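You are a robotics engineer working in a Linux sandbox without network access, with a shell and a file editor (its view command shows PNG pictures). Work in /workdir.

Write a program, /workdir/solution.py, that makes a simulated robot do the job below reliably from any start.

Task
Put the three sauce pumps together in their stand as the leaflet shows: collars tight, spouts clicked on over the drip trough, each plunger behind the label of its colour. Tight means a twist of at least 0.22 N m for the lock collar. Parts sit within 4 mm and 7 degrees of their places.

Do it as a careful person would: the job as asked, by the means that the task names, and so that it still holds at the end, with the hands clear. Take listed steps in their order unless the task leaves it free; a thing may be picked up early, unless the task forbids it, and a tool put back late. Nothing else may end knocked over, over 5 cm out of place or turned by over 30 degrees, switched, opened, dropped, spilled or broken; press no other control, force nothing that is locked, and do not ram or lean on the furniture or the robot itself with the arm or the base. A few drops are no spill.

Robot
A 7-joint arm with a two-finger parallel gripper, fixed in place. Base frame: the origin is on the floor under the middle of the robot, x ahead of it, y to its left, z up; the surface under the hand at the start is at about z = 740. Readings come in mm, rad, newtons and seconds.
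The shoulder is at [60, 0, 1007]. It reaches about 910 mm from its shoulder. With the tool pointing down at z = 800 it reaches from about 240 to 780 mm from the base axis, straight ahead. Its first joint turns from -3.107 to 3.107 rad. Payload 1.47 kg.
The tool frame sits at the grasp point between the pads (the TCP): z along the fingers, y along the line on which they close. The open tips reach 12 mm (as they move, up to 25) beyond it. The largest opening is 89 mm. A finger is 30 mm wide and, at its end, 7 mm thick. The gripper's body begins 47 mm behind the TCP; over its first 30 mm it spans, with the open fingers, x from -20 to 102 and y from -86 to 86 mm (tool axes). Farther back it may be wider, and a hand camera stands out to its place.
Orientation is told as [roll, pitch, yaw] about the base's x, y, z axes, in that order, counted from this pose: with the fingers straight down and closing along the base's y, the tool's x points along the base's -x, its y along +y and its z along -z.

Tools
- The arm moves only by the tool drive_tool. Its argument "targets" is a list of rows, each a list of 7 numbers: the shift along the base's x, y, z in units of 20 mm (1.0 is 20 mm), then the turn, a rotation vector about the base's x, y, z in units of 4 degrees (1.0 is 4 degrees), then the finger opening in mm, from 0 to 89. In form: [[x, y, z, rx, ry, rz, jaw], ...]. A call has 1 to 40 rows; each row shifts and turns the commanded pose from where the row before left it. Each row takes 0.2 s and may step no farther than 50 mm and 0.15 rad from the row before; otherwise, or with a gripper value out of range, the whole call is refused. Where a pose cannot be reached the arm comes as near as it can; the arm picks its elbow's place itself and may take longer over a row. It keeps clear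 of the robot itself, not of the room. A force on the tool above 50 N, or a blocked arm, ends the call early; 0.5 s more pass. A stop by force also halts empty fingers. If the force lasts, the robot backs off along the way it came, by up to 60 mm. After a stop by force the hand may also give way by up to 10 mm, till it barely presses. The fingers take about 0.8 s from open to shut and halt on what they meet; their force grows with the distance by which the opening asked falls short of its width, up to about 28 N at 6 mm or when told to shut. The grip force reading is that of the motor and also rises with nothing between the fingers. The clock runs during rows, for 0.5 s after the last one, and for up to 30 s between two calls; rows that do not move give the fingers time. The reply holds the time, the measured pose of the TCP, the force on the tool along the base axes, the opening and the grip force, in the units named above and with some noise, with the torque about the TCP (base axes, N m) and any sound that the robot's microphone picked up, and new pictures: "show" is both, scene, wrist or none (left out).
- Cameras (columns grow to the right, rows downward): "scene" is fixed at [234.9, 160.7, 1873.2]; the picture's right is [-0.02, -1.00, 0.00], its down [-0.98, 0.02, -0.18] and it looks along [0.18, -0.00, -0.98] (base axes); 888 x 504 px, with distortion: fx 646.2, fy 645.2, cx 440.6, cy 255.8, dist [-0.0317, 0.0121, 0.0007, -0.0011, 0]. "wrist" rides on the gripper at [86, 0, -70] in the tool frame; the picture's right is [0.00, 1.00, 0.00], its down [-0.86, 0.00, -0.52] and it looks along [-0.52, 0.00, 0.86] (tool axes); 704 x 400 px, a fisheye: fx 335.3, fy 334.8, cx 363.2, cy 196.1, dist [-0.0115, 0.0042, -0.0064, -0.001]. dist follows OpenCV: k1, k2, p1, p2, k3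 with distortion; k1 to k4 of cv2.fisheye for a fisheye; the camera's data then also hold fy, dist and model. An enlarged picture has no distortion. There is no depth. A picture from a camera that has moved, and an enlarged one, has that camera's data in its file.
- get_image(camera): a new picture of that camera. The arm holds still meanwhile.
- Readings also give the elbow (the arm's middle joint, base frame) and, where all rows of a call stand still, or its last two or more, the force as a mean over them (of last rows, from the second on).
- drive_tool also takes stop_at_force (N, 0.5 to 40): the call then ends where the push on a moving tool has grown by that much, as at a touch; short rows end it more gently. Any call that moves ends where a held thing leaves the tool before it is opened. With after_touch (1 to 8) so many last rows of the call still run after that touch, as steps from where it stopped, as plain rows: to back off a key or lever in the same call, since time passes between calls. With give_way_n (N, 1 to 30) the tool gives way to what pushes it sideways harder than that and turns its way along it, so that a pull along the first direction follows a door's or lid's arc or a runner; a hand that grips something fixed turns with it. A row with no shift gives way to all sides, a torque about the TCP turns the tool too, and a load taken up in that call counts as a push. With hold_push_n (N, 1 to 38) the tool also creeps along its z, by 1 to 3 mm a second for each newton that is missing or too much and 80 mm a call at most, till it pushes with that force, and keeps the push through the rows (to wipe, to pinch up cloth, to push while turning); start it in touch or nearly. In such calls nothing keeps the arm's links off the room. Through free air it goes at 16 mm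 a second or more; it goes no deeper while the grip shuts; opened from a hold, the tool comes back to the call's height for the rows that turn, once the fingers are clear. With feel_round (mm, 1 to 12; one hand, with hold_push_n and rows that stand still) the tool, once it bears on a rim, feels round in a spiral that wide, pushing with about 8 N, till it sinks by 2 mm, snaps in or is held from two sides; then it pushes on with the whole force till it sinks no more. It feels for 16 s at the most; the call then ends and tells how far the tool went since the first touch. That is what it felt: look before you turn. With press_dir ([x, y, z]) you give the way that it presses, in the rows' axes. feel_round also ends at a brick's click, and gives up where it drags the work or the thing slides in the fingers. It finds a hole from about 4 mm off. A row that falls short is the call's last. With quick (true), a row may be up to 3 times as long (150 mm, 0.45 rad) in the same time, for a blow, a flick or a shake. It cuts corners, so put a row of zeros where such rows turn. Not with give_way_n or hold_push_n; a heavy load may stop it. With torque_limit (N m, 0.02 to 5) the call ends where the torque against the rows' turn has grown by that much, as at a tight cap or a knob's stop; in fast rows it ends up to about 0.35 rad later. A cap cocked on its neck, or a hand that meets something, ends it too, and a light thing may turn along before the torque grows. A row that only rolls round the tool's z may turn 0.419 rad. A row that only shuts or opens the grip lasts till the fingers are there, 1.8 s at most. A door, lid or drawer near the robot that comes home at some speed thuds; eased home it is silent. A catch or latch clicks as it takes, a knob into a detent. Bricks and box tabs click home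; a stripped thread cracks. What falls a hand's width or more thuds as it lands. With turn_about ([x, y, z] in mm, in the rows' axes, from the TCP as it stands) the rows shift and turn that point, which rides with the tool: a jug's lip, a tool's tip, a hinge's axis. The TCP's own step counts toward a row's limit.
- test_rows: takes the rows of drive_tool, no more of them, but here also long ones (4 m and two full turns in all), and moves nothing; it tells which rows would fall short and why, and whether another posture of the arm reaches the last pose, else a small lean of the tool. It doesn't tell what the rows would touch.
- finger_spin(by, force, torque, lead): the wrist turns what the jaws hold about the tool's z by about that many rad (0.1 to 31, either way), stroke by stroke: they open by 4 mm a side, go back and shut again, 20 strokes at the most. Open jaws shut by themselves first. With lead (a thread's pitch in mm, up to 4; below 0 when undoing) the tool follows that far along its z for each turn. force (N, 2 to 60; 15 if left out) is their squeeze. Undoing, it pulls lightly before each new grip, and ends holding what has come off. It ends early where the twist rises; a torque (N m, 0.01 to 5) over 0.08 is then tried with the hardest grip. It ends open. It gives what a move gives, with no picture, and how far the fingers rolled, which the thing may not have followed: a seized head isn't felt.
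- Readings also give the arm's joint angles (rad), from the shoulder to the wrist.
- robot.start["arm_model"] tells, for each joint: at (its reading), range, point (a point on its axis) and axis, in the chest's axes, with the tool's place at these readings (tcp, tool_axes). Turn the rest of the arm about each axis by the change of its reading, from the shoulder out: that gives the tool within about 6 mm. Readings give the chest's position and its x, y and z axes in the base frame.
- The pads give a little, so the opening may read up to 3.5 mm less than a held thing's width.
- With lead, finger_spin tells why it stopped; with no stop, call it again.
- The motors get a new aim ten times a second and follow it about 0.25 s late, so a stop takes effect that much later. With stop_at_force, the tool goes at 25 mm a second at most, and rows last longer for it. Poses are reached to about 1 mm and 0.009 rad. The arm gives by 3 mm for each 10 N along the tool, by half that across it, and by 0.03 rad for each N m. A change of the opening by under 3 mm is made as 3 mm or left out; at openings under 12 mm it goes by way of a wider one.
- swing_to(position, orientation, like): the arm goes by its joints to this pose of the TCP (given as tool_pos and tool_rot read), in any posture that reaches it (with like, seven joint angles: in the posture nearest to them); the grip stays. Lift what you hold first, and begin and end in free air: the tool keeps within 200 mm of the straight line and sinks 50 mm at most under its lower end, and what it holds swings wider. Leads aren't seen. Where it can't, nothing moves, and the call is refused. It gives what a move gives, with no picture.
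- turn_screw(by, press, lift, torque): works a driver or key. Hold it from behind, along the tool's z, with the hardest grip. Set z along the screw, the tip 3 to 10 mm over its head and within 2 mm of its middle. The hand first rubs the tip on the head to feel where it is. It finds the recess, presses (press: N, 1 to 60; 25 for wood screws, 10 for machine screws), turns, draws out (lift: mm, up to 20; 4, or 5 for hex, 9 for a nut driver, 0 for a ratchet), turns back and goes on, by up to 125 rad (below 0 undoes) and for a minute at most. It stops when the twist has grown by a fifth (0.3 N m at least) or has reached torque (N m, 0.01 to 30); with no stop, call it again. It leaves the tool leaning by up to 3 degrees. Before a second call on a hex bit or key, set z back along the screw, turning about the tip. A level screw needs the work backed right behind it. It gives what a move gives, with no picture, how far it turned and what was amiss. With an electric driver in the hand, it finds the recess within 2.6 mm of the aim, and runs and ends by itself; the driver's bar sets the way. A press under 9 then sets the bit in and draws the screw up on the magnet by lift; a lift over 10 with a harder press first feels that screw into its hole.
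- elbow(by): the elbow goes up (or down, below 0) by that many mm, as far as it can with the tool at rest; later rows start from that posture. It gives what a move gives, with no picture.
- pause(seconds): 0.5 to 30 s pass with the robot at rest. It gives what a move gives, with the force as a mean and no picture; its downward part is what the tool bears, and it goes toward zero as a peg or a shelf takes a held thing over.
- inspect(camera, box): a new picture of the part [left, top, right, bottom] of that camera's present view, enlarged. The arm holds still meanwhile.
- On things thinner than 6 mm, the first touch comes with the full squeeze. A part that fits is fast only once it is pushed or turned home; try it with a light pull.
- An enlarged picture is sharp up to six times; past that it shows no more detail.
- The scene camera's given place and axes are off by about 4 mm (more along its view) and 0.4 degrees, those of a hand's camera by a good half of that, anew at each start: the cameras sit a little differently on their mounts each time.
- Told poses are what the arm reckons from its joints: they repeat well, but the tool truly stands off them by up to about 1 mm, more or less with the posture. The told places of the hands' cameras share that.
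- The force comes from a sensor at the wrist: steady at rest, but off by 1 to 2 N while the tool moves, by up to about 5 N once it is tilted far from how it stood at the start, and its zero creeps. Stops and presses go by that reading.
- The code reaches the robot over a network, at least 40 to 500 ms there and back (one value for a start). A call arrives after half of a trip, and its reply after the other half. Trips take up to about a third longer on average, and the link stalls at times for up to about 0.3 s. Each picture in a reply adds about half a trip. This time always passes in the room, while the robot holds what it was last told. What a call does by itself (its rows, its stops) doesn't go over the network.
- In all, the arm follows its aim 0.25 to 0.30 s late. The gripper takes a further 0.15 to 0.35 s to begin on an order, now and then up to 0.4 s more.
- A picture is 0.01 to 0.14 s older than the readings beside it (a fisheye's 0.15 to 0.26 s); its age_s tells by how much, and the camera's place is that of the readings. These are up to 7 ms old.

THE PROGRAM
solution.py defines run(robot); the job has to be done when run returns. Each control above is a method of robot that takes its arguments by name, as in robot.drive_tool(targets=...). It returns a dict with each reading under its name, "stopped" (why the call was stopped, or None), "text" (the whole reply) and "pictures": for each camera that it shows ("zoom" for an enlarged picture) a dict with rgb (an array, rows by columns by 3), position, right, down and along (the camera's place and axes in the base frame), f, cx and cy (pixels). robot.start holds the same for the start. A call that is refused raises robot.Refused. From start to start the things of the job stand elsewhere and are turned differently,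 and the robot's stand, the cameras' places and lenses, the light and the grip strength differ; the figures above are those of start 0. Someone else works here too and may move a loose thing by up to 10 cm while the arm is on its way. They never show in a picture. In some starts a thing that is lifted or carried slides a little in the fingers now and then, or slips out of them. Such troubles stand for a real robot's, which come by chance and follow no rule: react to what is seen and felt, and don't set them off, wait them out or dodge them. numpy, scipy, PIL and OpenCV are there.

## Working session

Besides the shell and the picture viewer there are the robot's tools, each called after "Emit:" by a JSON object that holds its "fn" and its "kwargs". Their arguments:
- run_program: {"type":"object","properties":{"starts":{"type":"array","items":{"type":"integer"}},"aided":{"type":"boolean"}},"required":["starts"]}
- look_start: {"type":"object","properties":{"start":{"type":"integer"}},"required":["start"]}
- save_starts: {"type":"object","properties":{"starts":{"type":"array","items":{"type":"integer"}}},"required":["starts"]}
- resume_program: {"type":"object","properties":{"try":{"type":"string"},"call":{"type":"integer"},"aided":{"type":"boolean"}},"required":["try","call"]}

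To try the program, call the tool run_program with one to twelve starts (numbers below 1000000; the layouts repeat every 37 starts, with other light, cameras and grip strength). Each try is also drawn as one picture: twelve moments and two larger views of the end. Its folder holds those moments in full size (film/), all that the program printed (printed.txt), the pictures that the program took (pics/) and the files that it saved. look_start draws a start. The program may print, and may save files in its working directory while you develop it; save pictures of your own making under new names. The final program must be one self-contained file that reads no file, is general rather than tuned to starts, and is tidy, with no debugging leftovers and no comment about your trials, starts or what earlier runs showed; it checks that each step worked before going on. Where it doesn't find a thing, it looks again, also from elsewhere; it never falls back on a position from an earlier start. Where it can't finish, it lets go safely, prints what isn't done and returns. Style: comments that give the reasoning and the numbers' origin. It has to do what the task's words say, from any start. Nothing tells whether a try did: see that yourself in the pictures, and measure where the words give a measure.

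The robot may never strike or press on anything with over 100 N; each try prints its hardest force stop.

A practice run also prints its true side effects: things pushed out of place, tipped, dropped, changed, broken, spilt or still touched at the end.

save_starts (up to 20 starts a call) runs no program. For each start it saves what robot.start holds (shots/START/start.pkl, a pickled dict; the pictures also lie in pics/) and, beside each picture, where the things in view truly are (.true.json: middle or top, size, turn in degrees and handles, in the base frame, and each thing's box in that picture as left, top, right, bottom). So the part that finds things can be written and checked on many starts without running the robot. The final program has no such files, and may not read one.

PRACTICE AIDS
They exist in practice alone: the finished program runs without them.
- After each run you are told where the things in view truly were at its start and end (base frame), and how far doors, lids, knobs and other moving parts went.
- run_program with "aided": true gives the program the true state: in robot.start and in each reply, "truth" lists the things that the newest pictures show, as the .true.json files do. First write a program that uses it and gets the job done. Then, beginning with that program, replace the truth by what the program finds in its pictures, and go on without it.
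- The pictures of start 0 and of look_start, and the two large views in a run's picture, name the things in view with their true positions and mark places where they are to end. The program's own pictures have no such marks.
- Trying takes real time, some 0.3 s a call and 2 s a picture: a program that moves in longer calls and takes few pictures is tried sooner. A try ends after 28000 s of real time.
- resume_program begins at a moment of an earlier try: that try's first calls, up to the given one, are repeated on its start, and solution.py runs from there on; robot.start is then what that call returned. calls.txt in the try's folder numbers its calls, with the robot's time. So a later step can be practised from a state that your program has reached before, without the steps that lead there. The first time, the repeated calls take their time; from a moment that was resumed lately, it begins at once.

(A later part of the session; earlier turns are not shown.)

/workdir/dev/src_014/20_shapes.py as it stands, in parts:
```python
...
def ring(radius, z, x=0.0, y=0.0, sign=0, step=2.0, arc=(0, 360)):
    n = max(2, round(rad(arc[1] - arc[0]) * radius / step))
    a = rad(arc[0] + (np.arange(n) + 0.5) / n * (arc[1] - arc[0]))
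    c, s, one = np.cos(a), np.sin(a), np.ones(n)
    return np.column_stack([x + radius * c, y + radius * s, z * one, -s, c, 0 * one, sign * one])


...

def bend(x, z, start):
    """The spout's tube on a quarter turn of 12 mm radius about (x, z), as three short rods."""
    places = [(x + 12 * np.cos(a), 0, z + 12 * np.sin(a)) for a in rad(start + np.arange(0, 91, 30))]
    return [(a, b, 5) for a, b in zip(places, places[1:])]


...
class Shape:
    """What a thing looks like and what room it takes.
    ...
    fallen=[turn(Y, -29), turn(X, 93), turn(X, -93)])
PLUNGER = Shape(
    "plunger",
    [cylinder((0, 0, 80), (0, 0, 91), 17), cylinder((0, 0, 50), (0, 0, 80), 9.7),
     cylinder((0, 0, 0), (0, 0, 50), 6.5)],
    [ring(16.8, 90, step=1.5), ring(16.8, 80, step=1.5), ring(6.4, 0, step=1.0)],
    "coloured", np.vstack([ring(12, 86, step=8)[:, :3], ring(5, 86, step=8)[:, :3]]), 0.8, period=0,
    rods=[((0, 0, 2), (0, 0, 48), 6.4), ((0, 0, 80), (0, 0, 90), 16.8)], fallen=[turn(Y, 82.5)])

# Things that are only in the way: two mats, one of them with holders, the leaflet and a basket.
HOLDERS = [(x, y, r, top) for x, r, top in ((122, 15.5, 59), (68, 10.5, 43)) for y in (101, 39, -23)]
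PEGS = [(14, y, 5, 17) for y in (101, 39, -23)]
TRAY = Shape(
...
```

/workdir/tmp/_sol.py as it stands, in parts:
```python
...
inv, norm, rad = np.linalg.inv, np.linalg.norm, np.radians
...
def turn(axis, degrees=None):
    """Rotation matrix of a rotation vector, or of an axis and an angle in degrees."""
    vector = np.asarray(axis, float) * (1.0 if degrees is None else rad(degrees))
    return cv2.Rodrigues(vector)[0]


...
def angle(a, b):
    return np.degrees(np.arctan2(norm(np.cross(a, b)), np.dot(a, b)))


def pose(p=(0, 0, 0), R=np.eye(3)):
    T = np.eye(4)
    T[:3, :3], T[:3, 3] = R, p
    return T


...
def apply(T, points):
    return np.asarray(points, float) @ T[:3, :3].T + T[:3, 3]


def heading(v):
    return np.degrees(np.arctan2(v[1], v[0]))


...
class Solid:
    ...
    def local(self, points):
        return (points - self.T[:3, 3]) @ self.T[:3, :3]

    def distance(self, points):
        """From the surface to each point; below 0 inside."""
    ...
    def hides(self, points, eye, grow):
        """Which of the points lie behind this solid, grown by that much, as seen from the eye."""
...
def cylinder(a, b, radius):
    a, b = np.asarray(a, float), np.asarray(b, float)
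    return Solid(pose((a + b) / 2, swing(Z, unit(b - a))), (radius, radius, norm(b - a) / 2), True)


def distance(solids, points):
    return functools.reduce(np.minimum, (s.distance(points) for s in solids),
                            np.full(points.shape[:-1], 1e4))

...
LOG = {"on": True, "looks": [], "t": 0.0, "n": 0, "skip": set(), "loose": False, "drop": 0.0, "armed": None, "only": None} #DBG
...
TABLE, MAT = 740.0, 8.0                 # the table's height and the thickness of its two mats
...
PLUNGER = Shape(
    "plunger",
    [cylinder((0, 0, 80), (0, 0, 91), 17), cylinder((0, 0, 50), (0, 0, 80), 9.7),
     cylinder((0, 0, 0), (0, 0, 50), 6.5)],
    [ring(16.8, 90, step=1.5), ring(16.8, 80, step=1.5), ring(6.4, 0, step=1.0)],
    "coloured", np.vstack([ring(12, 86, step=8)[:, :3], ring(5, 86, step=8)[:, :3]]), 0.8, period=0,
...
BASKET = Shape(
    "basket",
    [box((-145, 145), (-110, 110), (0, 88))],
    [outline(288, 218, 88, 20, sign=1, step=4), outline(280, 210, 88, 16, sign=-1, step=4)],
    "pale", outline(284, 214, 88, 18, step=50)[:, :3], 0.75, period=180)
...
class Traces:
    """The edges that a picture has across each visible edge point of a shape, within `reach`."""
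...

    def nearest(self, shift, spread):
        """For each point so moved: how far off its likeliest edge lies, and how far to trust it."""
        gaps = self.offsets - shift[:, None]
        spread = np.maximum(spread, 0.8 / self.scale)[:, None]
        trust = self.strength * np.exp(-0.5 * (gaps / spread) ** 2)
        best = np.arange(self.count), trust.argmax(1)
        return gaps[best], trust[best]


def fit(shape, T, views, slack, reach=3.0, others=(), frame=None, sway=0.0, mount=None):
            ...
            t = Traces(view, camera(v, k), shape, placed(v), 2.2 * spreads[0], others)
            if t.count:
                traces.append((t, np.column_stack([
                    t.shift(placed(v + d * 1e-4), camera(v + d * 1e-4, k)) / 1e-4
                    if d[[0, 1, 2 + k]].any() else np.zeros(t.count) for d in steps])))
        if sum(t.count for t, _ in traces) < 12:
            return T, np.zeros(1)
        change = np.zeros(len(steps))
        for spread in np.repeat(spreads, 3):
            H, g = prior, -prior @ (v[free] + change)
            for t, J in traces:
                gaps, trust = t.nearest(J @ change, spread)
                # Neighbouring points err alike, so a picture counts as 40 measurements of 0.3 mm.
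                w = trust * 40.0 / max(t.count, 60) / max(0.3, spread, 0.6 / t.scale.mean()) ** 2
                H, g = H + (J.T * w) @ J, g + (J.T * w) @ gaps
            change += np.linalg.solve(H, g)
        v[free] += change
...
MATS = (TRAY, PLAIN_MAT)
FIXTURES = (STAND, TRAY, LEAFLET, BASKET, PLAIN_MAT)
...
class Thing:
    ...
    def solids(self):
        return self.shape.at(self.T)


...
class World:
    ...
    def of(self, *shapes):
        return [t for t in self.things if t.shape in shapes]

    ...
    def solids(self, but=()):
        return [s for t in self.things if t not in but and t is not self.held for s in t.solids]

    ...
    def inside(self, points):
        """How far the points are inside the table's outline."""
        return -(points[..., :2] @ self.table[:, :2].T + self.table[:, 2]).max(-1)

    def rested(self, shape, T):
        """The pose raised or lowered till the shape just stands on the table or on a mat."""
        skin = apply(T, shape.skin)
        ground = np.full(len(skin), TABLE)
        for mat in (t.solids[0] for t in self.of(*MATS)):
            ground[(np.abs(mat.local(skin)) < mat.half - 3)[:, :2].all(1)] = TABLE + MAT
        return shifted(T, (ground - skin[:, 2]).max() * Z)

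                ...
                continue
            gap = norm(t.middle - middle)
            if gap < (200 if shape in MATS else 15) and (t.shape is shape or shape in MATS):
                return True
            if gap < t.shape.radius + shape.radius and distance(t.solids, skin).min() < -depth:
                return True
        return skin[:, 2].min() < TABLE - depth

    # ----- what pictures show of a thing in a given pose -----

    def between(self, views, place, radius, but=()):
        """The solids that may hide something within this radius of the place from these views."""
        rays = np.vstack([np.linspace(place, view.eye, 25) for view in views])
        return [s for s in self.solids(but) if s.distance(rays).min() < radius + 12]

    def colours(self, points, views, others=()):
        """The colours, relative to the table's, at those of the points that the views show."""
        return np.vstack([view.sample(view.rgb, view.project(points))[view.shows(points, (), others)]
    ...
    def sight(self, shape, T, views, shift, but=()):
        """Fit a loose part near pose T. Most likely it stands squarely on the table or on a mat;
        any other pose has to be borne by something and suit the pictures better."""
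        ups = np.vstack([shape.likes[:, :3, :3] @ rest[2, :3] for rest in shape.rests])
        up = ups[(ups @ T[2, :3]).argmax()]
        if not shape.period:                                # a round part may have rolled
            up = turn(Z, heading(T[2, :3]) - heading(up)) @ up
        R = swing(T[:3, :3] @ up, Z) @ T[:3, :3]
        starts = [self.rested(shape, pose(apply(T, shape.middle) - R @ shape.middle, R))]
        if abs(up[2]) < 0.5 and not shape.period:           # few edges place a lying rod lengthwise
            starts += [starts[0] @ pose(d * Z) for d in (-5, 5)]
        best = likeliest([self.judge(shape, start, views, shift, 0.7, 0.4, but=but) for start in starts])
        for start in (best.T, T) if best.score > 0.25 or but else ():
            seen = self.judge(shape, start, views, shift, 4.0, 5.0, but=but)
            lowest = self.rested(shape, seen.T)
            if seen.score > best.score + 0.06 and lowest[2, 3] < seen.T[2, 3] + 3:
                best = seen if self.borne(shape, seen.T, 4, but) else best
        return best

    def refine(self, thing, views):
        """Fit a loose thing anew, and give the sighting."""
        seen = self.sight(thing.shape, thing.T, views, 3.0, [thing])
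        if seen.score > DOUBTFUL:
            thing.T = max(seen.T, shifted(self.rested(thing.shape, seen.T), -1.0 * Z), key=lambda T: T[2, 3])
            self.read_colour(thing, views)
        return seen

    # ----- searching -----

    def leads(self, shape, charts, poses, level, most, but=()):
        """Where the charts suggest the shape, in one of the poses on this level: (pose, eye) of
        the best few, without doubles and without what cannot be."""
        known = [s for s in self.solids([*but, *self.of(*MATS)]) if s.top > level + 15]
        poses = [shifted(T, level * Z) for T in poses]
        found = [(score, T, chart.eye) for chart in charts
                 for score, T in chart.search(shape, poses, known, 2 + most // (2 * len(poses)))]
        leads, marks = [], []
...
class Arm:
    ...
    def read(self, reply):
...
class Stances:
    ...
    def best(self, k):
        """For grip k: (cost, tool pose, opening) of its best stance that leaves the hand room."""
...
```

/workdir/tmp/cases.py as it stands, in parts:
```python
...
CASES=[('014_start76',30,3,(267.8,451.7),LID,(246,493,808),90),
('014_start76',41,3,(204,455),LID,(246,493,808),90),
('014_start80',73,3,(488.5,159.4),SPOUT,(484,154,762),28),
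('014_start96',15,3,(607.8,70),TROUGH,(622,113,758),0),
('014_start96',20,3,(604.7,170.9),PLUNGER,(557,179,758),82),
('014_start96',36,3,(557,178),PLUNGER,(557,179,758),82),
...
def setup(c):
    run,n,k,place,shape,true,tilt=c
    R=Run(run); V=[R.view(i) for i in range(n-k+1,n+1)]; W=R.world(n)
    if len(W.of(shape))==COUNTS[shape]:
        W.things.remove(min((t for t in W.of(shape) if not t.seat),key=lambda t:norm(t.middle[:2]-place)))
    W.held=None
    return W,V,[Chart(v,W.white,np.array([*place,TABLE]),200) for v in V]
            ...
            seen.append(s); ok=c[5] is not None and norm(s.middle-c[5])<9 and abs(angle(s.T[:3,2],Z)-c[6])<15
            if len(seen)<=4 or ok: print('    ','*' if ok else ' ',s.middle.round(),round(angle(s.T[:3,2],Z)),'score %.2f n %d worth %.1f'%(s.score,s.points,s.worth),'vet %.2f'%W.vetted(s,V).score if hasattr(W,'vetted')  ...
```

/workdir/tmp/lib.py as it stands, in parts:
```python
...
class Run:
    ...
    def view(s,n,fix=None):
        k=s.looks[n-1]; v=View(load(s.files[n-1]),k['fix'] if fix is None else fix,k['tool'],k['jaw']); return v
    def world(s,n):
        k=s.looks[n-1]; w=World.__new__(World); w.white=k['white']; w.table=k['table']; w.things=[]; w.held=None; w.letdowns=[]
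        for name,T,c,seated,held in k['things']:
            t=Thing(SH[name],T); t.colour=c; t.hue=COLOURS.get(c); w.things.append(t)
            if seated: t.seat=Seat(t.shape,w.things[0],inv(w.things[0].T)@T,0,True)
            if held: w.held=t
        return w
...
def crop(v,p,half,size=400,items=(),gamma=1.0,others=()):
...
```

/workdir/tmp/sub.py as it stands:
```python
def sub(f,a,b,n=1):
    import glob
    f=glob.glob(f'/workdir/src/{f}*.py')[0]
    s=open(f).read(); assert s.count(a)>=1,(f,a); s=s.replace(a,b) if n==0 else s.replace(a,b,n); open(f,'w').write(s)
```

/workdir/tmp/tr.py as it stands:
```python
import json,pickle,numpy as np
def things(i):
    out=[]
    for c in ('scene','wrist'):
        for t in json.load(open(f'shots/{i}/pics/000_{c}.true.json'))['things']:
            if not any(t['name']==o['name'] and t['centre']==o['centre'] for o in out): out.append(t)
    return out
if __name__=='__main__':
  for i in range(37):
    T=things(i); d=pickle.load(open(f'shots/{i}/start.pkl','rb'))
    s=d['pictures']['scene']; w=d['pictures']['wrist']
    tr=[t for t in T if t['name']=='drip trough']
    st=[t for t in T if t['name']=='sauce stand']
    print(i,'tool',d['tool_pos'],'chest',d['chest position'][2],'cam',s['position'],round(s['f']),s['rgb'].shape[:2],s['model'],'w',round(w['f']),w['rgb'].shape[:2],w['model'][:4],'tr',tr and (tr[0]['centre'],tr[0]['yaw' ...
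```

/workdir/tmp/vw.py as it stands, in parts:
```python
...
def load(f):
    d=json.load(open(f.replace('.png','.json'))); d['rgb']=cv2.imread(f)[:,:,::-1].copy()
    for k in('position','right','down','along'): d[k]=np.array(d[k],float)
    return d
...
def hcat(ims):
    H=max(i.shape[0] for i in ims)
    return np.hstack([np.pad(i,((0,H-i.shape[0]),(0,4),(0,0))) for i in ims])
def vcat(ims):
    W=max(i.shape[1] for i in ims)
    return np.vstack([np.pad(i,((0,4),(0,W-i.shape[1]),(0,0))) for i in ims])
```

View /workdir/tmp/a.png

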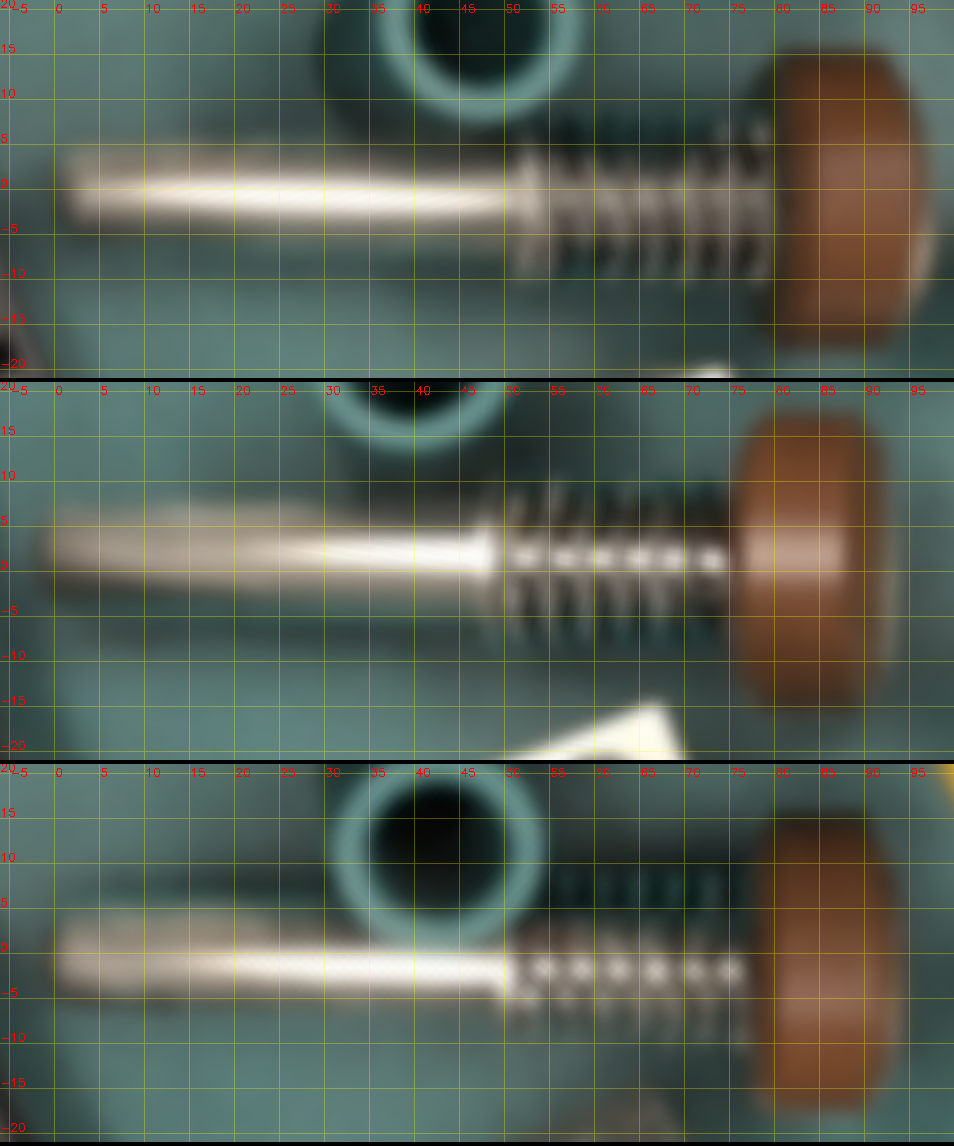

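```bash
cd /workdir && python3 - <<'E'
import sys; sys.path.insert(0,'tmp')
from sub import sub
from tr import things
print([t for t in things(0) if 'plunger' in t['name']][0])
sub('20_','''def bend(x, z, start):''','''def rounded_rim(radius, z, rounding):
    """A ring of short rods, whose outline is that of a rounded rim from any side."""
    places = [turn(Z, a) @ (radius - rounding, 0, z) for a in range(0, 361, 15)]
    return [(a, b, rounding) for a, b in zip(places, places[1:])]


def bend(x, z, start):''')
s=open('src/20_shapes.py').read()
a=s.index('PLUNGER = Shape('); b=s.index('# Things that are only in the way')
s=s[:a]+'''PLUNGER = Shape(
    "plunger",
    [cylinder((0, 0, 77.5), (0, 0, 92), 17), cylinder((0, 0, 50), (0, 0, 77.5), 9.2),
     cylinder((0, 0, 0), (0, 0, 50), 5.5)],
    [ring(9, 50), ring(4.2, 0)],
    "coloured", np.vstack([ring(12, 86, step=8)[:, :3], ring(5, 86, step=8)[:, :3]]), 0.8, period=0,
    rods=[((0, 0, 8), (0, 0, 48), 5.3), ((0, 0, 80), (0, 0, 90), 16.8),
          *rounded_rim(16.9, 79.5, 2), *rounded_rim(16.9, 90, 2)],
    fallen=[turn(Y, 81)])

'''+s[b:]
open('src/20_shapes.py','w').write(s)
E
grep -n "plunger" runs/014_start107/log.txt | head -20; grep -n -A3 "plan.*plunger.*REST" runs/014_start107/log.txt | head; grep gripped runs/014_start107/log.txt | tail -5
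python3 tmp/cases.py 4 5 8
```

```text
{'name': 'red plunger', 'centre': [548.0, -83.0, 794.0], 'size': [34.0, 33.0, 93.0], 'yaw': -90.0, 'tilt': 0, 'foot_top_z': [748.0, 841.0], 'box': [570, 171, 592, 194]}
15:[34 p7] found red plunger [550.6, 293.0, 793.9] 0.17 1.13
16:[34 p7] found yellow plunger [594.3, 249.0, 794.2] 0.5 1.12
27:[34 p7] lead plunger [651.4, 190.1, 760.4] 0.73 8.09
28:[73 p10] found brown plunger [652.3, 190.2, 763.6] 80.65 0.73
185:[948 p74] plan red plunger [551.0, 293.2, 793.9] final [339.3, 490.0, 846.7] 0.0 cost 0.98 w 34 48.0 lean 0 0 twist -1 2
186:[953 p75] refined red plunger 1.16 [549.1, 295.8, 794.9] [-1.9, 2.6, 1.0] 0.19
187:[958 p76] refined red plunger 1.2 [549.8, 296.2, 795.0] [0.7, 0.4, 0.1] 0.17
189:[974 p77] load red plunger 0.82 1.08 [-0.5, -1.2, 5.7] [-0.2, -1.9, -0.0]
193:[989 p78] sits? red plunger 1.22 [0.5, 1.0, -0.4] 0.14 0.0
194:[989 p78] plan yellow plunger [595.1, 249.1, 795.0] final [404.7, 426.2, 846.7] 0.0 cost 0.98 w 34 48.0 lean 0 0 twist 5 -4
195:[993 p79] refined yellow plunger 1.18 [592.6, 252.1, 794.9] [-2.4, 3.1, -0.1] 0.19
196:[998 p80] refined yellow plunger 1.2 [593.3, 252.5, 794.9] [0.7, 0.3, 0.0] 0.14
199:[1010 p80] TROUBLE the yellow plunger slipped out of the fingers
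201:[1020 p83] sits? red plunger 0.0 [0.0, 0.0, 0.0] 0.0 0.0
204:[1020 p83] sits? plunger 0.0 [0.0, 0.0, 0.0] 0.0 0.0
205:[1020 p83] sits? plunger 0.02 [-1.0, -2.6, 0.1] 5.03 0.1
206:[1020 p83] found yellow plunger [592.4, 251.9, 796.5] 0.16 1.14
208:[1020 p83] plan yellow plunger [592.4, 251.9, 796.5] final [404.7, 426.2, 846.7] 0.0 cost 0.98 w 34 48.0 lean 0 0 twist 5 -4
209:[1026 p84] refined yellow plunger 1.17 [592.6, 251.8, 794.9] [0.2, -0.1, -1.6] 0.2
210:[1031 p85] refined yellow plunger 1.2 [593.2, 252.2, 795.0] [0.6, 0.4, 0.1] 0.16
217:[1062 p87] plan brown plunger [650.2, 190.8, 760.4] REST [496.2, 131.0, 755.2] 82.42 cost 2.16 w 11 25.0 lean 7 8 twist 94 36
218-[1070 p88] refined brown plunger 0.79 [649.1, 192.0, 759.5] [-1.1, 1.2, -0.9] 82.31
219-[1075 p89] refined brown plunger 0.92 [648.1, 194.3, 760.7] [-1.0, 2.3, 1.2] 81.87
220-[1085 p89] gripped [0.0, 0.0, 0.6] 12.8 [0.2, -0.2, 0.9]
[968 p76] gripped [-0.1, 0.4, 0.6] 33.2 [-0.1, -0.3, 0.0]
[1008 p80] gripped [0.2, -0.2, 0.4] 33.2 [0.3, -0.5, 0.1]
[1041 p85] gripped [-0.1, -0.2, -0.2] 33.2 [0.3, -0.6, 0.1]
[1085 p89] gripped [0.0, 0.0, 0.6] 12.8 [0.2, -0.2, 0.9]
[1126 p93] gripped [0.1, -0.7, -0.4] 34.0 [0.2, -0.2, 0.1]
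4 014_start96 plunger 12s FOUND ([556.0, 179.0, 757.0], 75) true (557, 179, 758) 82
     * [556. 179. 757.] 75 score 0.69 n 297 worth 6.7  False True
     * [556. 180. 759.] 88 score 0.66 n 318 worth 6.4  False True
     * [554. 180. 754.] 87 score 0.62 n 307 worth 5.5  False True
       [555. 178. 772.] 86 score 0.56 n 371 worth 5.1  False True
     * [558. 181. 755.] 75 score 0.59 n 294 worth 5.0  False True
5 014_start96 plunger 11s FOUND ([558.0, 181.0, 757.0], 82) true (557, 179, 758) 82
     * [558. 181. 757.] 82 score 0.70 n 328 worth 7.2  False True
     * [557. 180. 757.] 78 score 0.64 n 323 worth 6.2  False True
       [560. 182. 769.] 82 score 0.61 n 342 worth 5.7  False True
       [607. 252. 822.] 12 score 0.62 n 198 worth 4.5  True True
8 014_start85 plunger 15s FOUND ([556.0, 191.0, 760.0], 84) true (559, 192, 760) 82
     * [556. 191. 760.] 84 score 0.73 n 393 worth 8.5  False True
     * [557. 195. 759.] 76 score 0.72 n 372 worth 8.0  False True
     * [556. 194. 757.] 84 score 0.70 n 355 worth 7.6  False True
       [560. 193. 776.] 103 score 0.65 n 419 worth 7.2  False True
     * [554. 189. 756.] 85 score 0.66 n 369 worth 6.9  False True
```

```bash
cd /workdir && python3 - <<'E'
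import sys; sys.path.insert(0,'tmp')
from sub import sub
sub('20_','cylinder((0, 0, 77.5), (0, 0, 92), 17), cylinder((0, 0, 50), (0, 0, 77.5), 9.2)','cylinder((0, 0, 79), (0, 0, 92.5), 17), cylinder((0, 0, 50), (0, 0, 79), 9.2)')
sub('20_','*rounded_rim(16.9, 79.5, 2), *rounded_rim(16.9, 90, 2)]','*rounded_rim(16.9, 80.5, 1.5), *rounded_rim(16.9, 90.3, 2.2)]')
E
cat > tmp/e1.py <<'E'
from cases import *
S.LOG['on']=False
ims=[]
for i in (5,8):
    c=CASES[i]; W,V,C=setup(c); T=pickle.load(open(f'tmp/pl{i}.pkl','rb'))
    m=W.sight(PLUNGER,T,V,5); row=[]
    for v in V:
        s=W.sight(PLUNGER,m.T,[v],5); print(i,m.score,s.score,s.points,s.middle-m.middle)
        row.append(crop(v,s.middle,56,500,[(PLUNGER,s.T)],others=W.solids()))
    ims.append(hcat(row))
R=Run('014_start107'); row=[]
for n in (88,89,75):
    W=R.world(n+1); v=R.view(n); t=[t for t in W.of(PLUNGER) if t.colour==('brown' if n>80 else 'red')][0]; t.T=R.world(n).things[W.things.index(t)].T; W.held=None
    s=W.sight(PLUNGER,t.T,[v],3,[t]); print(n,s.score,s.points); row.append(crop(v,s.middle,56,500,[(PLUNGER,s.T)],others=W.solids([t])))
ims.append(hcat(row))
cv2.imwrite('tmp/a.png',vcat(ims))
E
python3 tmp/e1.py
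```

```text
5 0.6675639326432328 0.7464806754352271 121 [-1.58 -0.72 -1.12]
5 0.6675639326432328 0.6819202683232739 137 [ 0.59 -1.53  0.87]
5 0.6675639326432328 0.6238390931544067 77 [0.32 0.43 2.38]
8 0.6754795379770842 0.7084805346278836 125 [-0.54 -0.05  0.37]
8 0.6754795379770842 0.6570368090438773 131 [-1.96 -1.33  1.72]
8 0.6754795379770842 0.795525169868456 110 [0.03 0.65 0.3 ]
88 0.683387821578784 107
89 0.9199718850625972 72
75 1.1603563572578506 90
```

View /workdir/tmp/a.png

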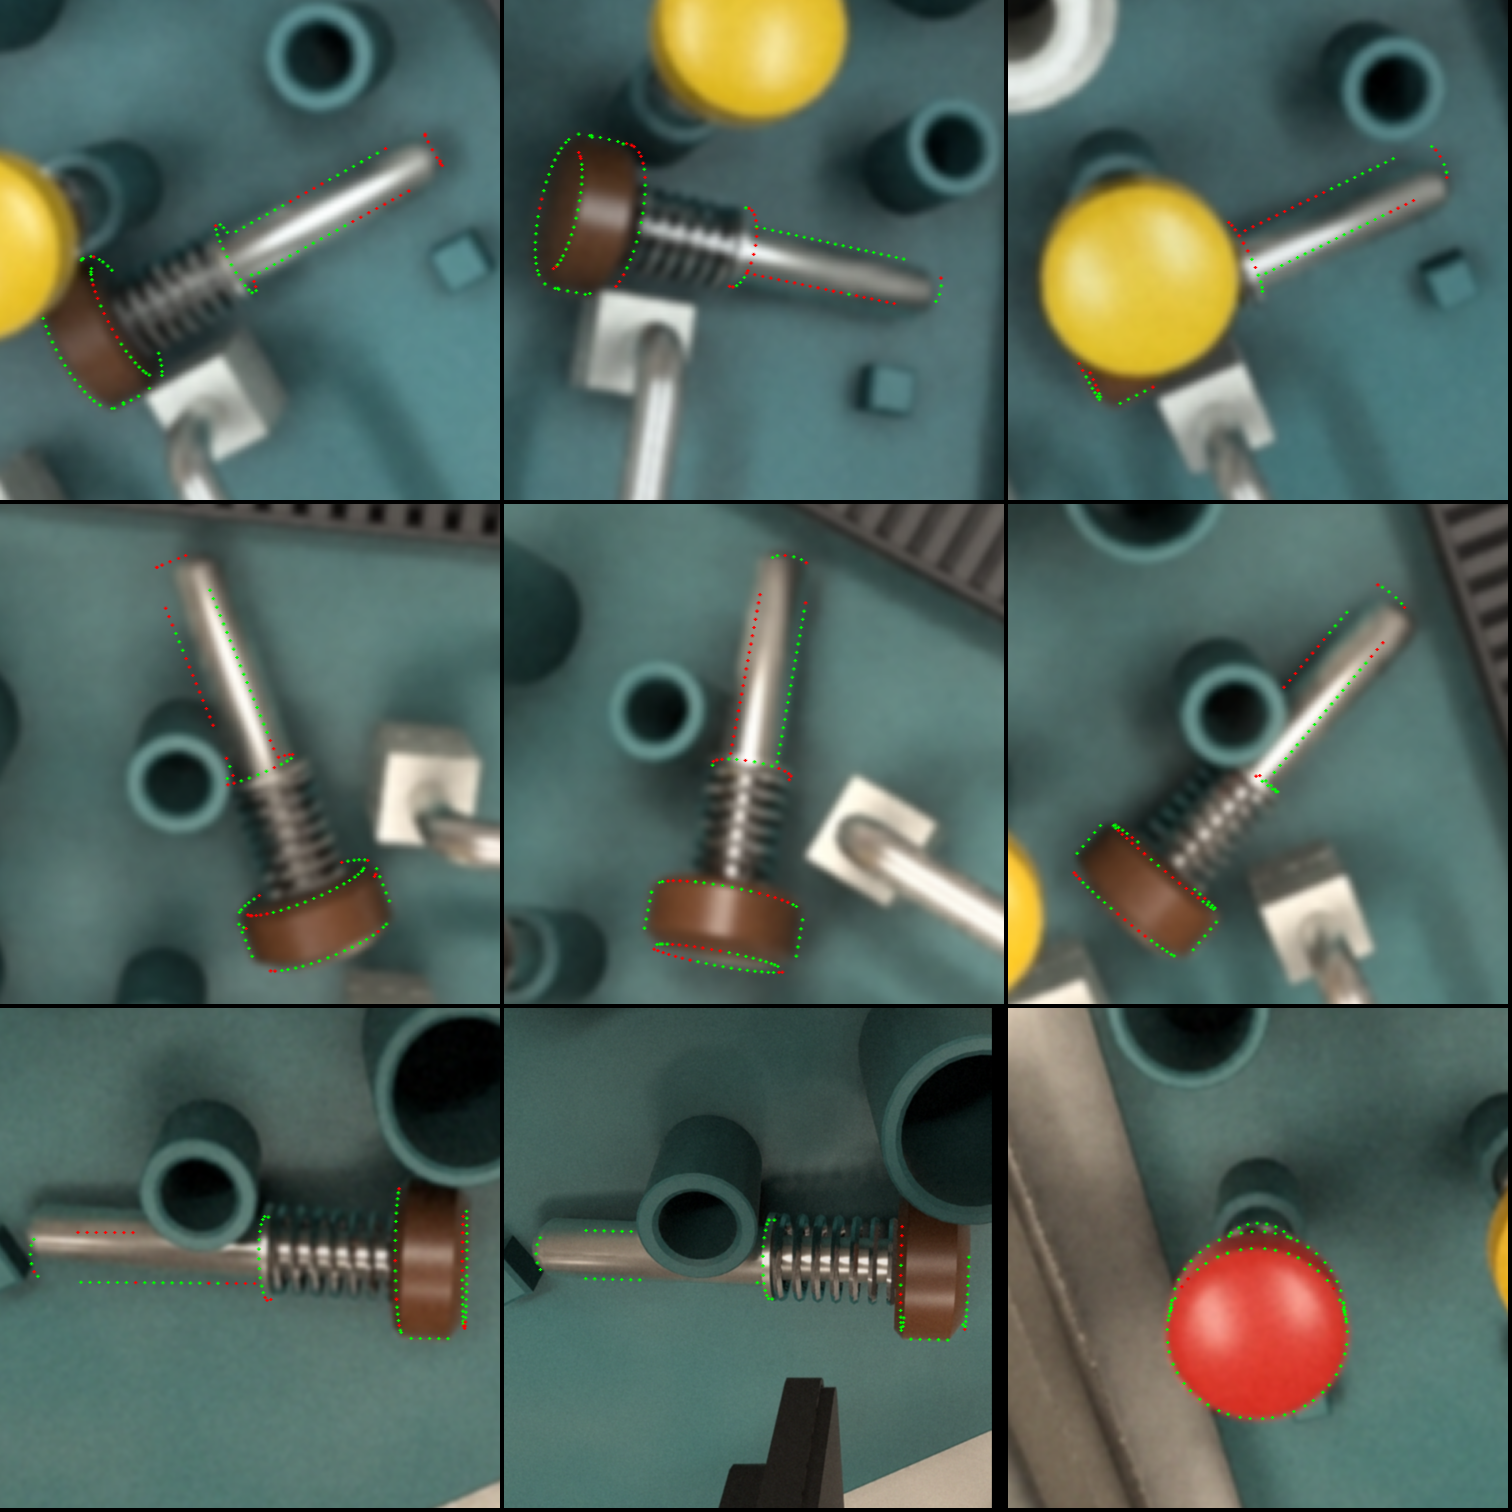

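```bash
cd /workdir && cat > tmp/e1.py <<'E'
from cases import *
S.LOG['on']=False
sets=[]
for i in (5,8):
    c=CASES[i]; W,V,C=setup(c); sets.append((W,V,pickle.load(open(f'tmp/pl{i}.pkl','rb')),[]))
R=Run('014_start107')
for n in (88,89):
    W=R.world(n); t=[t for t in W.of(PLUNGER) if t.colour=='brown'][0]; sets.append((W,[R.view(n)],t.T,[t]))
base=PLUNGER.rods.copy()
for r in (2.5,3.2,4,6.3):
    PLUNGER.rods=base.copy(); m=np.isclose(base[:,6],5.3); PLUNGER.rods[m,6]=r
    print('r',r)
    for W,V,T,but in sets:
        m=W.sight(PLUNGER,T,V,5,but); ss=[W.sight(PLUNGER,m.T,[v],5,but) for v in V]
        print('   %.2f'%m.score,m.middle,'%.1f'%heading(m.T[:3,2]),'%.1f'%angle(m.T[:3,2],Z),[('%.2f %.1f'%(s.score,heading(s.T[:3,2]))) for s in ss])
E
python3 tmp/e1.py
```

```text
r 2.5
   0.75 [557.12 179.76 759.07] 134.1 80.8 ['0.77 133.6', '0.67 135.0', '0.65 134.1']
   0.80 [557.88 193.11 758.78] 159.8 81.1 ['0.86 159.1', '0.72 162.7', '0.84 160.6']
   0.93 [648.75 195.55 761.46] 17.2 81.3 ['0.96 16.5']
   0.95 [650.07 194.97 760.27] 17.4 81.3 ['0.94 17.5']
r 3.2
   0.75 [557.12 179.76 759.07] 134.1 80.8 ['0.77 133.6', '0.67 135.0', '0.65 134.1']
   0.80 [557.88 193.11 758.78] 159.8 81.1 ['0.86 159.1', '0.72 162.7', '0.84 160.6']
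   0.93 [648.75 195.55 761.46] 17.2 81.3 ['0.96 16.5']
   0.95 [650.07 194.97 760.27] 17.4 81.3 ['0.94 17.5']
r 4
   0.75 [557.12 179.76 759.07] 134.1 80.8 ['0.77 133.6', '0.67 135.0', '0.65 134.1']
   0.80 [557.88 193.11 758.78] 159.8 81.1 ['0.86 159.1', '0.72 162.7', '0.84 160.6']
   0.93 [648.75 195.55 761.46] 17.2 81.3 ['0.96 16.5']
   0.95 [650.07 194.97 760.27] 17.4 81.3 ['0.94 17.5']
r 6.3
   0.72 [557.5  180.04 758.93] 133.6 80.8 ['0.72 133.7', '0.75 133.7', '0.74 130.7']
   0.75 [557.73 192.63 759.11] 159.1 81.3 ['0.74 156.0', '0.79 159.5', '0.77 158.7']
   0.79 [649.25 193.11 761.47] 20.8 81.2 ['0.88 17.3']
   0.93 [650.06 194.72 760.53] 17.9 81.4 ['0.93 17.7']
```

```bash
cd /workdir && python3 - <<'E'
import sys; sys.path.insert(0,'tmp')
from sub import sub
sub('20_','cylinder((0, 0, 0), (0, 0, 50), 5.5)]','cylinder((0, 0, 0), (0, 0, 50), 6.5)]')
sub('20_','[ring(9, 50), ring(4.2, 0)],','[ring(9, z, step=3) for z in np.arange(50, 76, 4.2)] + [ring(5, 0, step=1.5)],')
sub('20_','rods=[((0, 0, 8), (0, 0, 48), 5.3), ((0, 0, 80)','rods=[((0, 0, 14), (0, 0, 44), 6.2), ((0, 0, 80)')
sub('20_','fallen=[turn(Y, 81)])','fallen=[turn(Y, 82)])')
E
sed -i 's/for r in (2.5,3.2,4,6.3)/for r in (6.2,)/' tmp/e1.py; python3 tmp/e1.py; python3 tmp/cases.py 4 5 8
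```

```text
r 6.2
   0.73 [557.29 180.4  759.96] 133.6 82.4 ['0.71 133.8', '0.68 133.5', '0.76 131.8']
   0.75 [556.59 195.83 760.51] 159.6 82.0 ['0.70 163.7', '0.89 158.1', '0.79 162.4']
   0.80 [646.81 192.02 760.41] 20.3 82.5 ['0.85 17.3']
   0.99 [646.52 193.94 760.53] 18.2 81.7 ['1.03 17.6']
4 014_start96 plunger 16s FOUND ([556.0, 179.0, 759.0], 88) true (557, 179, 758) 82
     * [556. 179. 759.] 88 score 0.68 n 418 worth 7.8  False True
     * [558. 180. 762.] 76 score 0.66 n 438 worth 7.5  False True
     * [558. 181. 755.] 73 score 0.64 n 381 worth 6.7  True True
       [555. 177. 772.] 84 score 0.61 n 457 worth 6.7  False True
5 014_start96 plunger 14s FOUND ([557.0, 180.0, 755.0], 81) true (557, 179, 758) 82
     * [557. 180. 755.] 81 score 0.76 n 411 worth 9.4  False True
     * [557. 180. 756.] 80 score 0.75 n 411 worth 9.1  False True
       [565. 220. 802.] 7 score 0.77 n 178 worth 6.3  True True
       [559. 175. 771.] 80 score 0.59 n 452 worth 6.2  False True
8 014_start85 plunger 16s FOUND ([557.0, 194.0, 756.0], 77) true (559, 192, 760) 82
     * [557. 194. 756.] 77 score 0.77 n 488 worth 10.4  False True
     * [555. 192. 753.] 85 score 0.78 n 448 worth 10.2  False True
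     * [556. 192. 752.] 75 score 0.78 n 419 worth 9.8  True True
     * [555. 190. 761.] 80 score 0.72 n 511 worth 9.4  False True
```

```bash
cd /workdir && python3 - <<'E'
import sys; sys.path.insert(0,'tmp')
from sub import sub
sub('20_','[ring(9, z, step=3) for z in np.arange(50, 76, 4.2)] + [ring(5, 0, step=1.5)],','[ring(9, 50, step=1.3), ring(5, 0, step=0.8)],      # the steel rod mirrors too much to show')
sub('20_','''rods=[((0, 0, 14), (0, 0, 44), 6.2), ((0, 0, 80), (0, 0, 90), 16.8),
          *rounded_rim''','''rods=[((0, 0, 80), (0, 0, 90), 16.8), *rounded_rim''')

# --- world: possible poses, vetting, priors, tipped starts
sub('40_','''    # ----- what pictures show of a thing in a given pose -----
''','''    def on_table(self, shape, T):
        """Only the basket may stand half off the table's outline, which it hides."""
        margin = -60 if shape is BASKET else 50 if shape in FIXTURES else -8
        return self.inside(apply(T, shape.middle)) > margin

    def tipped(self, shape, T):
        """Poses in which the shape has the same top, but stands half on a mat and half off it."""
        skin, middle = apply(T, shape.skin), apply(T, shape.middle)
        top = np.array([*middle[:2], skin[:, 2].max()])
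        for mat in (t.solids[0] for t in self.of(*MATS)):
            beyond = np.abs(mat.local(middle)) - mat.half
            k = beyond[:2].argmax()
            out = mat.T[:3, k] * np.sign(mat.local(middle)[k])
            span = np.ptp(skin @ out)
            if -5 < beyond[k] < span / 2 + 15:
                R = turn(np.cross(Z, out) * 0.9 * MAT / span)
                yield self.rested(shape, pose(top - R @ top, R) @ T)

    # ----- what pictures show of a thing in a given pose -----
''')
sub('40_','''        for start in (best.T, T) if best.score > 0.25 or but else ():
''','''        for start in (best.T, T, *self.tipped(shape, starts[0])) if best.score > 0.25 or but else ():
''')
sub('40_','''    # ----- searching -----
''','''    def vetted(self, seen, views):
        """The sighting's score, less what the known things round it account for. Edges that it
        shares with them do not speak for it, and theirs that show through it speak against it."""
        others = self.between(views, seen.middle, seen.shape.radius)
        near = [t for t in self.things if t is not self.held
                and distance(t.solids, seen.skin[::3]).min() < 60]
        plain, counts = np.zeros((2, 2))
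        for view in views:
            own = Traces(view, view.camera, seen.shape, seen.T, 1.5, others)
            if not own.count:
                continue
            shared = np.zeros(own.count, bool)
            for t in near:
                known = Traces(view, view.camera, t.shape, t.T, 2.0, self.solids([t]))
                if known.count:
                    same = own.coincide(known)
                    shared |= (same & (known.support(1.0) > 0.3)).any(1)
                    behind = np.any([s.hides(known.points @ t.T[:3, :3].T + t.T[:3, 3], view.eye, -2)
                                     for s in seen.solids], axis=0)
                    counts[0] -= known.support(0.6)[behind & ~same.any(0)].sum()
            plain += own.support(0.6).sum(), own.count
            weights = np.where(shared, 0.25, 1.0)
            counts += weights @ own.support(0.6) - 0.2 * 0, weights.sum()
        return seen.score * min(1.0, counts[0] / max(counts[1], 1) * plain[1] / max(plain[0], 1))

    # ----- searching -----
''')
sub('30_','''    def nearest(self, shift, spread):''','''    def support(self, spread):
        return self.nearest(np.zeros(self.count), spread)[1]

    def coincide(self, other):
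        """For each point and each of the other's, whether they lie on one edge of the picture."""
        apart = (other.pixels - self.pixels[:, None]) / self.scale[:, None, None]
        return ((np.abs((apart * self.normal[:, None]).sum(-1)) < 1.5) & (norm(apart, axis=-1) < 4)
                & (np.abs(self.normal @ other.normal.T) > 0.9))

    def nearest(self, shift, spread):''')
sub('30_','''        for spread in np.repeat(spreads, 3):''','''        for spread in np.repeat(spreads, 3):''')
E
sed -i "s/'vet %.2f'%W.vetted(s,V).score/'vet %.2f'%W.vetted(s,V)/" tmp/cases.py
python3 tmp/e1.py; (python3 tmp/cases.py 2 3 4 5 > tmp/o1 &  python3 tmp/cases.py 6 7 8 9 10 > tmp/o2; wait; cat tmp/o1 tmp/o2)
```

```text
r 6.2
   0.68 [556.77 179.54 759.68] 133.3 82.3 ['0.69 133.9', '0.70 135.3', '0.69 135.6']
   0.73 [555.88 190.82 760.29] 155.9 82.3 ['0.80 158.0', '0.72 156.9', '0.74 154.3']
   0.85 [649.21 193.51 761.07] 19.9 81.7 ['0.88 18.3']
   0.97 [650.28 194.23 760.17] 18.0 82.0 ['0.97 18.0']
2 014_start80 spout 104s FOUND ([484.0, 154.0, 762.0], 28) true (484, 154, 762) 28
     * [484. 154. 762.] 28 score 0.86 n 535 worth 12.9 vet 0.86 False True
     * [483. 153. 770.] 24 score 0.68 n 545 worth 8.9 vet 0.68 False True
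       [397. 207. 806.] 10 score 0.64 n 546 worth 7.8 vet 0.61 False False
       [481. 153. 775.] 10 score 0.61 n 520 worth 7.0 vet 0.60 False True
3 014_start96 drip trough 10s FOUND ([622.0, 114.0, 757.0], 180) true (622, 113, 758) 0
       [622. 114. 757.] 180 score 1.07 n 572 worth 18.4 vet 1.06 False True
     * [622. 115. 757.] 1 score 0.94 n 783 worth 17.9 vet 0.93 False True
       [669. -39. 783.] 89 score 0.87 n 420 worth 11.8 vet 0.87 True True
       [674. -34. 783.] 89 score 0.88 n 414 worth 11.7 vet 0.88 True True
4 014_start96 plunger 15s FOUND ([555.0, 180.0, 757.0], 83) true (557, 179, 758) 82
     * [555. 180. 757.] 83 score 0.68 n 244 worth 6.0 vet 0.68 False True
     * [556. 178. 764.] 90 score 0.63 n 293 worth 5.7 vet 0.61 False True
     * [559. 181. 758.] 75 score 0.63 n 256 worth 5.2 vet 0.63 False True
     * [557. 179. 756.] 76 score 0.60 n 271 worth 5.0 vet 0.60 False True
     * [561. 186. 758.] 88 score 0.51 n 268 worth 3.4 vet 0.51 False True
5 014_start96 plunger 13s FOUND ([556.0, 181.0, 752.0], 82) true (557, 179, 758) 82
     * [556. 181. 752.] 82 score 0.82 n 234 worth 8.0 vet 0.82 False True
     * [557. 182. 754.] 72 score 0.74 n 231 worth 6.6 vet 0.74 True True
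       [547. 176. 751.] 71 score 0.65 n 223 worth 5.3 vet 0.65 True True
       [500. 234. 768.] 94 score 0.55 n 273 worth 4.1 vet 0.53 False True
6 014_start90 jar 47s FOUND ([347.0, 463.0, 805.0], 136) true None 0
       [336. 479. 786.] 96 score 0.85 n 578 worth 13.1 vet -1.31 True True
       [372. 449. 787.] 92 score 0.78 n 698 worth 12.6 vet -1.14 True True
       [354. 465. 786.] 95 score 0.79 n 612 worth 12.0 vet -0.72 True True
       [347. 463. 805.] 136 score 0.73 n 705 worth 11.3 vet -1.72 False True
7 014_start85 drip trough 7s FOUND ([94.0, 301.0, 761.0], 96) true None 0
       [ 94. 301. 761.] 96 score 0.93 n 546 worth 14.7 vet 0.93 False True
       [ -5. 400. 759.] 95 score 0.85 n 470 worth 12.0 vet 0.85 False True
       [ 69. 326. 763.] 95 score 0.82 n 486 worth 11.4 vet 0.82 False True
       [128. 267. 760.] 95 score 0.79 n 457 worth 10.6 vet 0.79 False True
8 014_start85 plunger 15s FOUND ([556.0, 194.0, 752.0], 84) true (559, 192, 760) 82
     * [556. 194. 752.] 84 score 0.86 n 262 worth 9.1 vet 0.86 False True
     * [557. 194. 753.] 79 score 0.88 n 246 worth 9.1 vet 0.88 False True
     * [556. 193. 754.] 75 score 0.81 n 269 worth 8.4 vet 0.81 False True
     * [558. 191. 767.] 87 score 0.74 n 353 worth 8.2 vet 0.74 False True
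     * [554. 191. 754.] 73 score 0.79 n 273 worth 8.1 vet 0.79 True True
9 014_start96 jar 2s FOUND ([134.0, 753.0, 799.0], 6) true (135, 751, 801) 6
     * [134. 753. 799.] 6 score 1.12 n 1046 worth 26.4 vet 1.10 False True
       [134. 753. 799.] 174 score 1.07 n 657 worth 19.8 vet 1.03 False True
       [132. 751. 806.] 93 score 0.83 n 652 worth 13.4 vet 0.77 False True
       [135. 750. 804.] 88 score 0.76 n 683 worth 12.0 vet 0.71 False True
10 014_start90 barrel 2s FOUND ([777.0, 333.0, 754.0], 87) true (777, 331, 754) 87
     * [777. 333. 754.] 87 score 0.94 n 750 worth 17.6 vet 0.94 False True
       [768. 320. 754.] 88 score 0.66 n 756 worth 10.0 vet 0.66 False True
       [727. 537. 756.] 103 score 0.65 n 416 worth 7.1 vet 0.65 True True
       [633. 438. 765.] 97 score 0.42 n 436 worth 2.4 vet 0.42 False True
```

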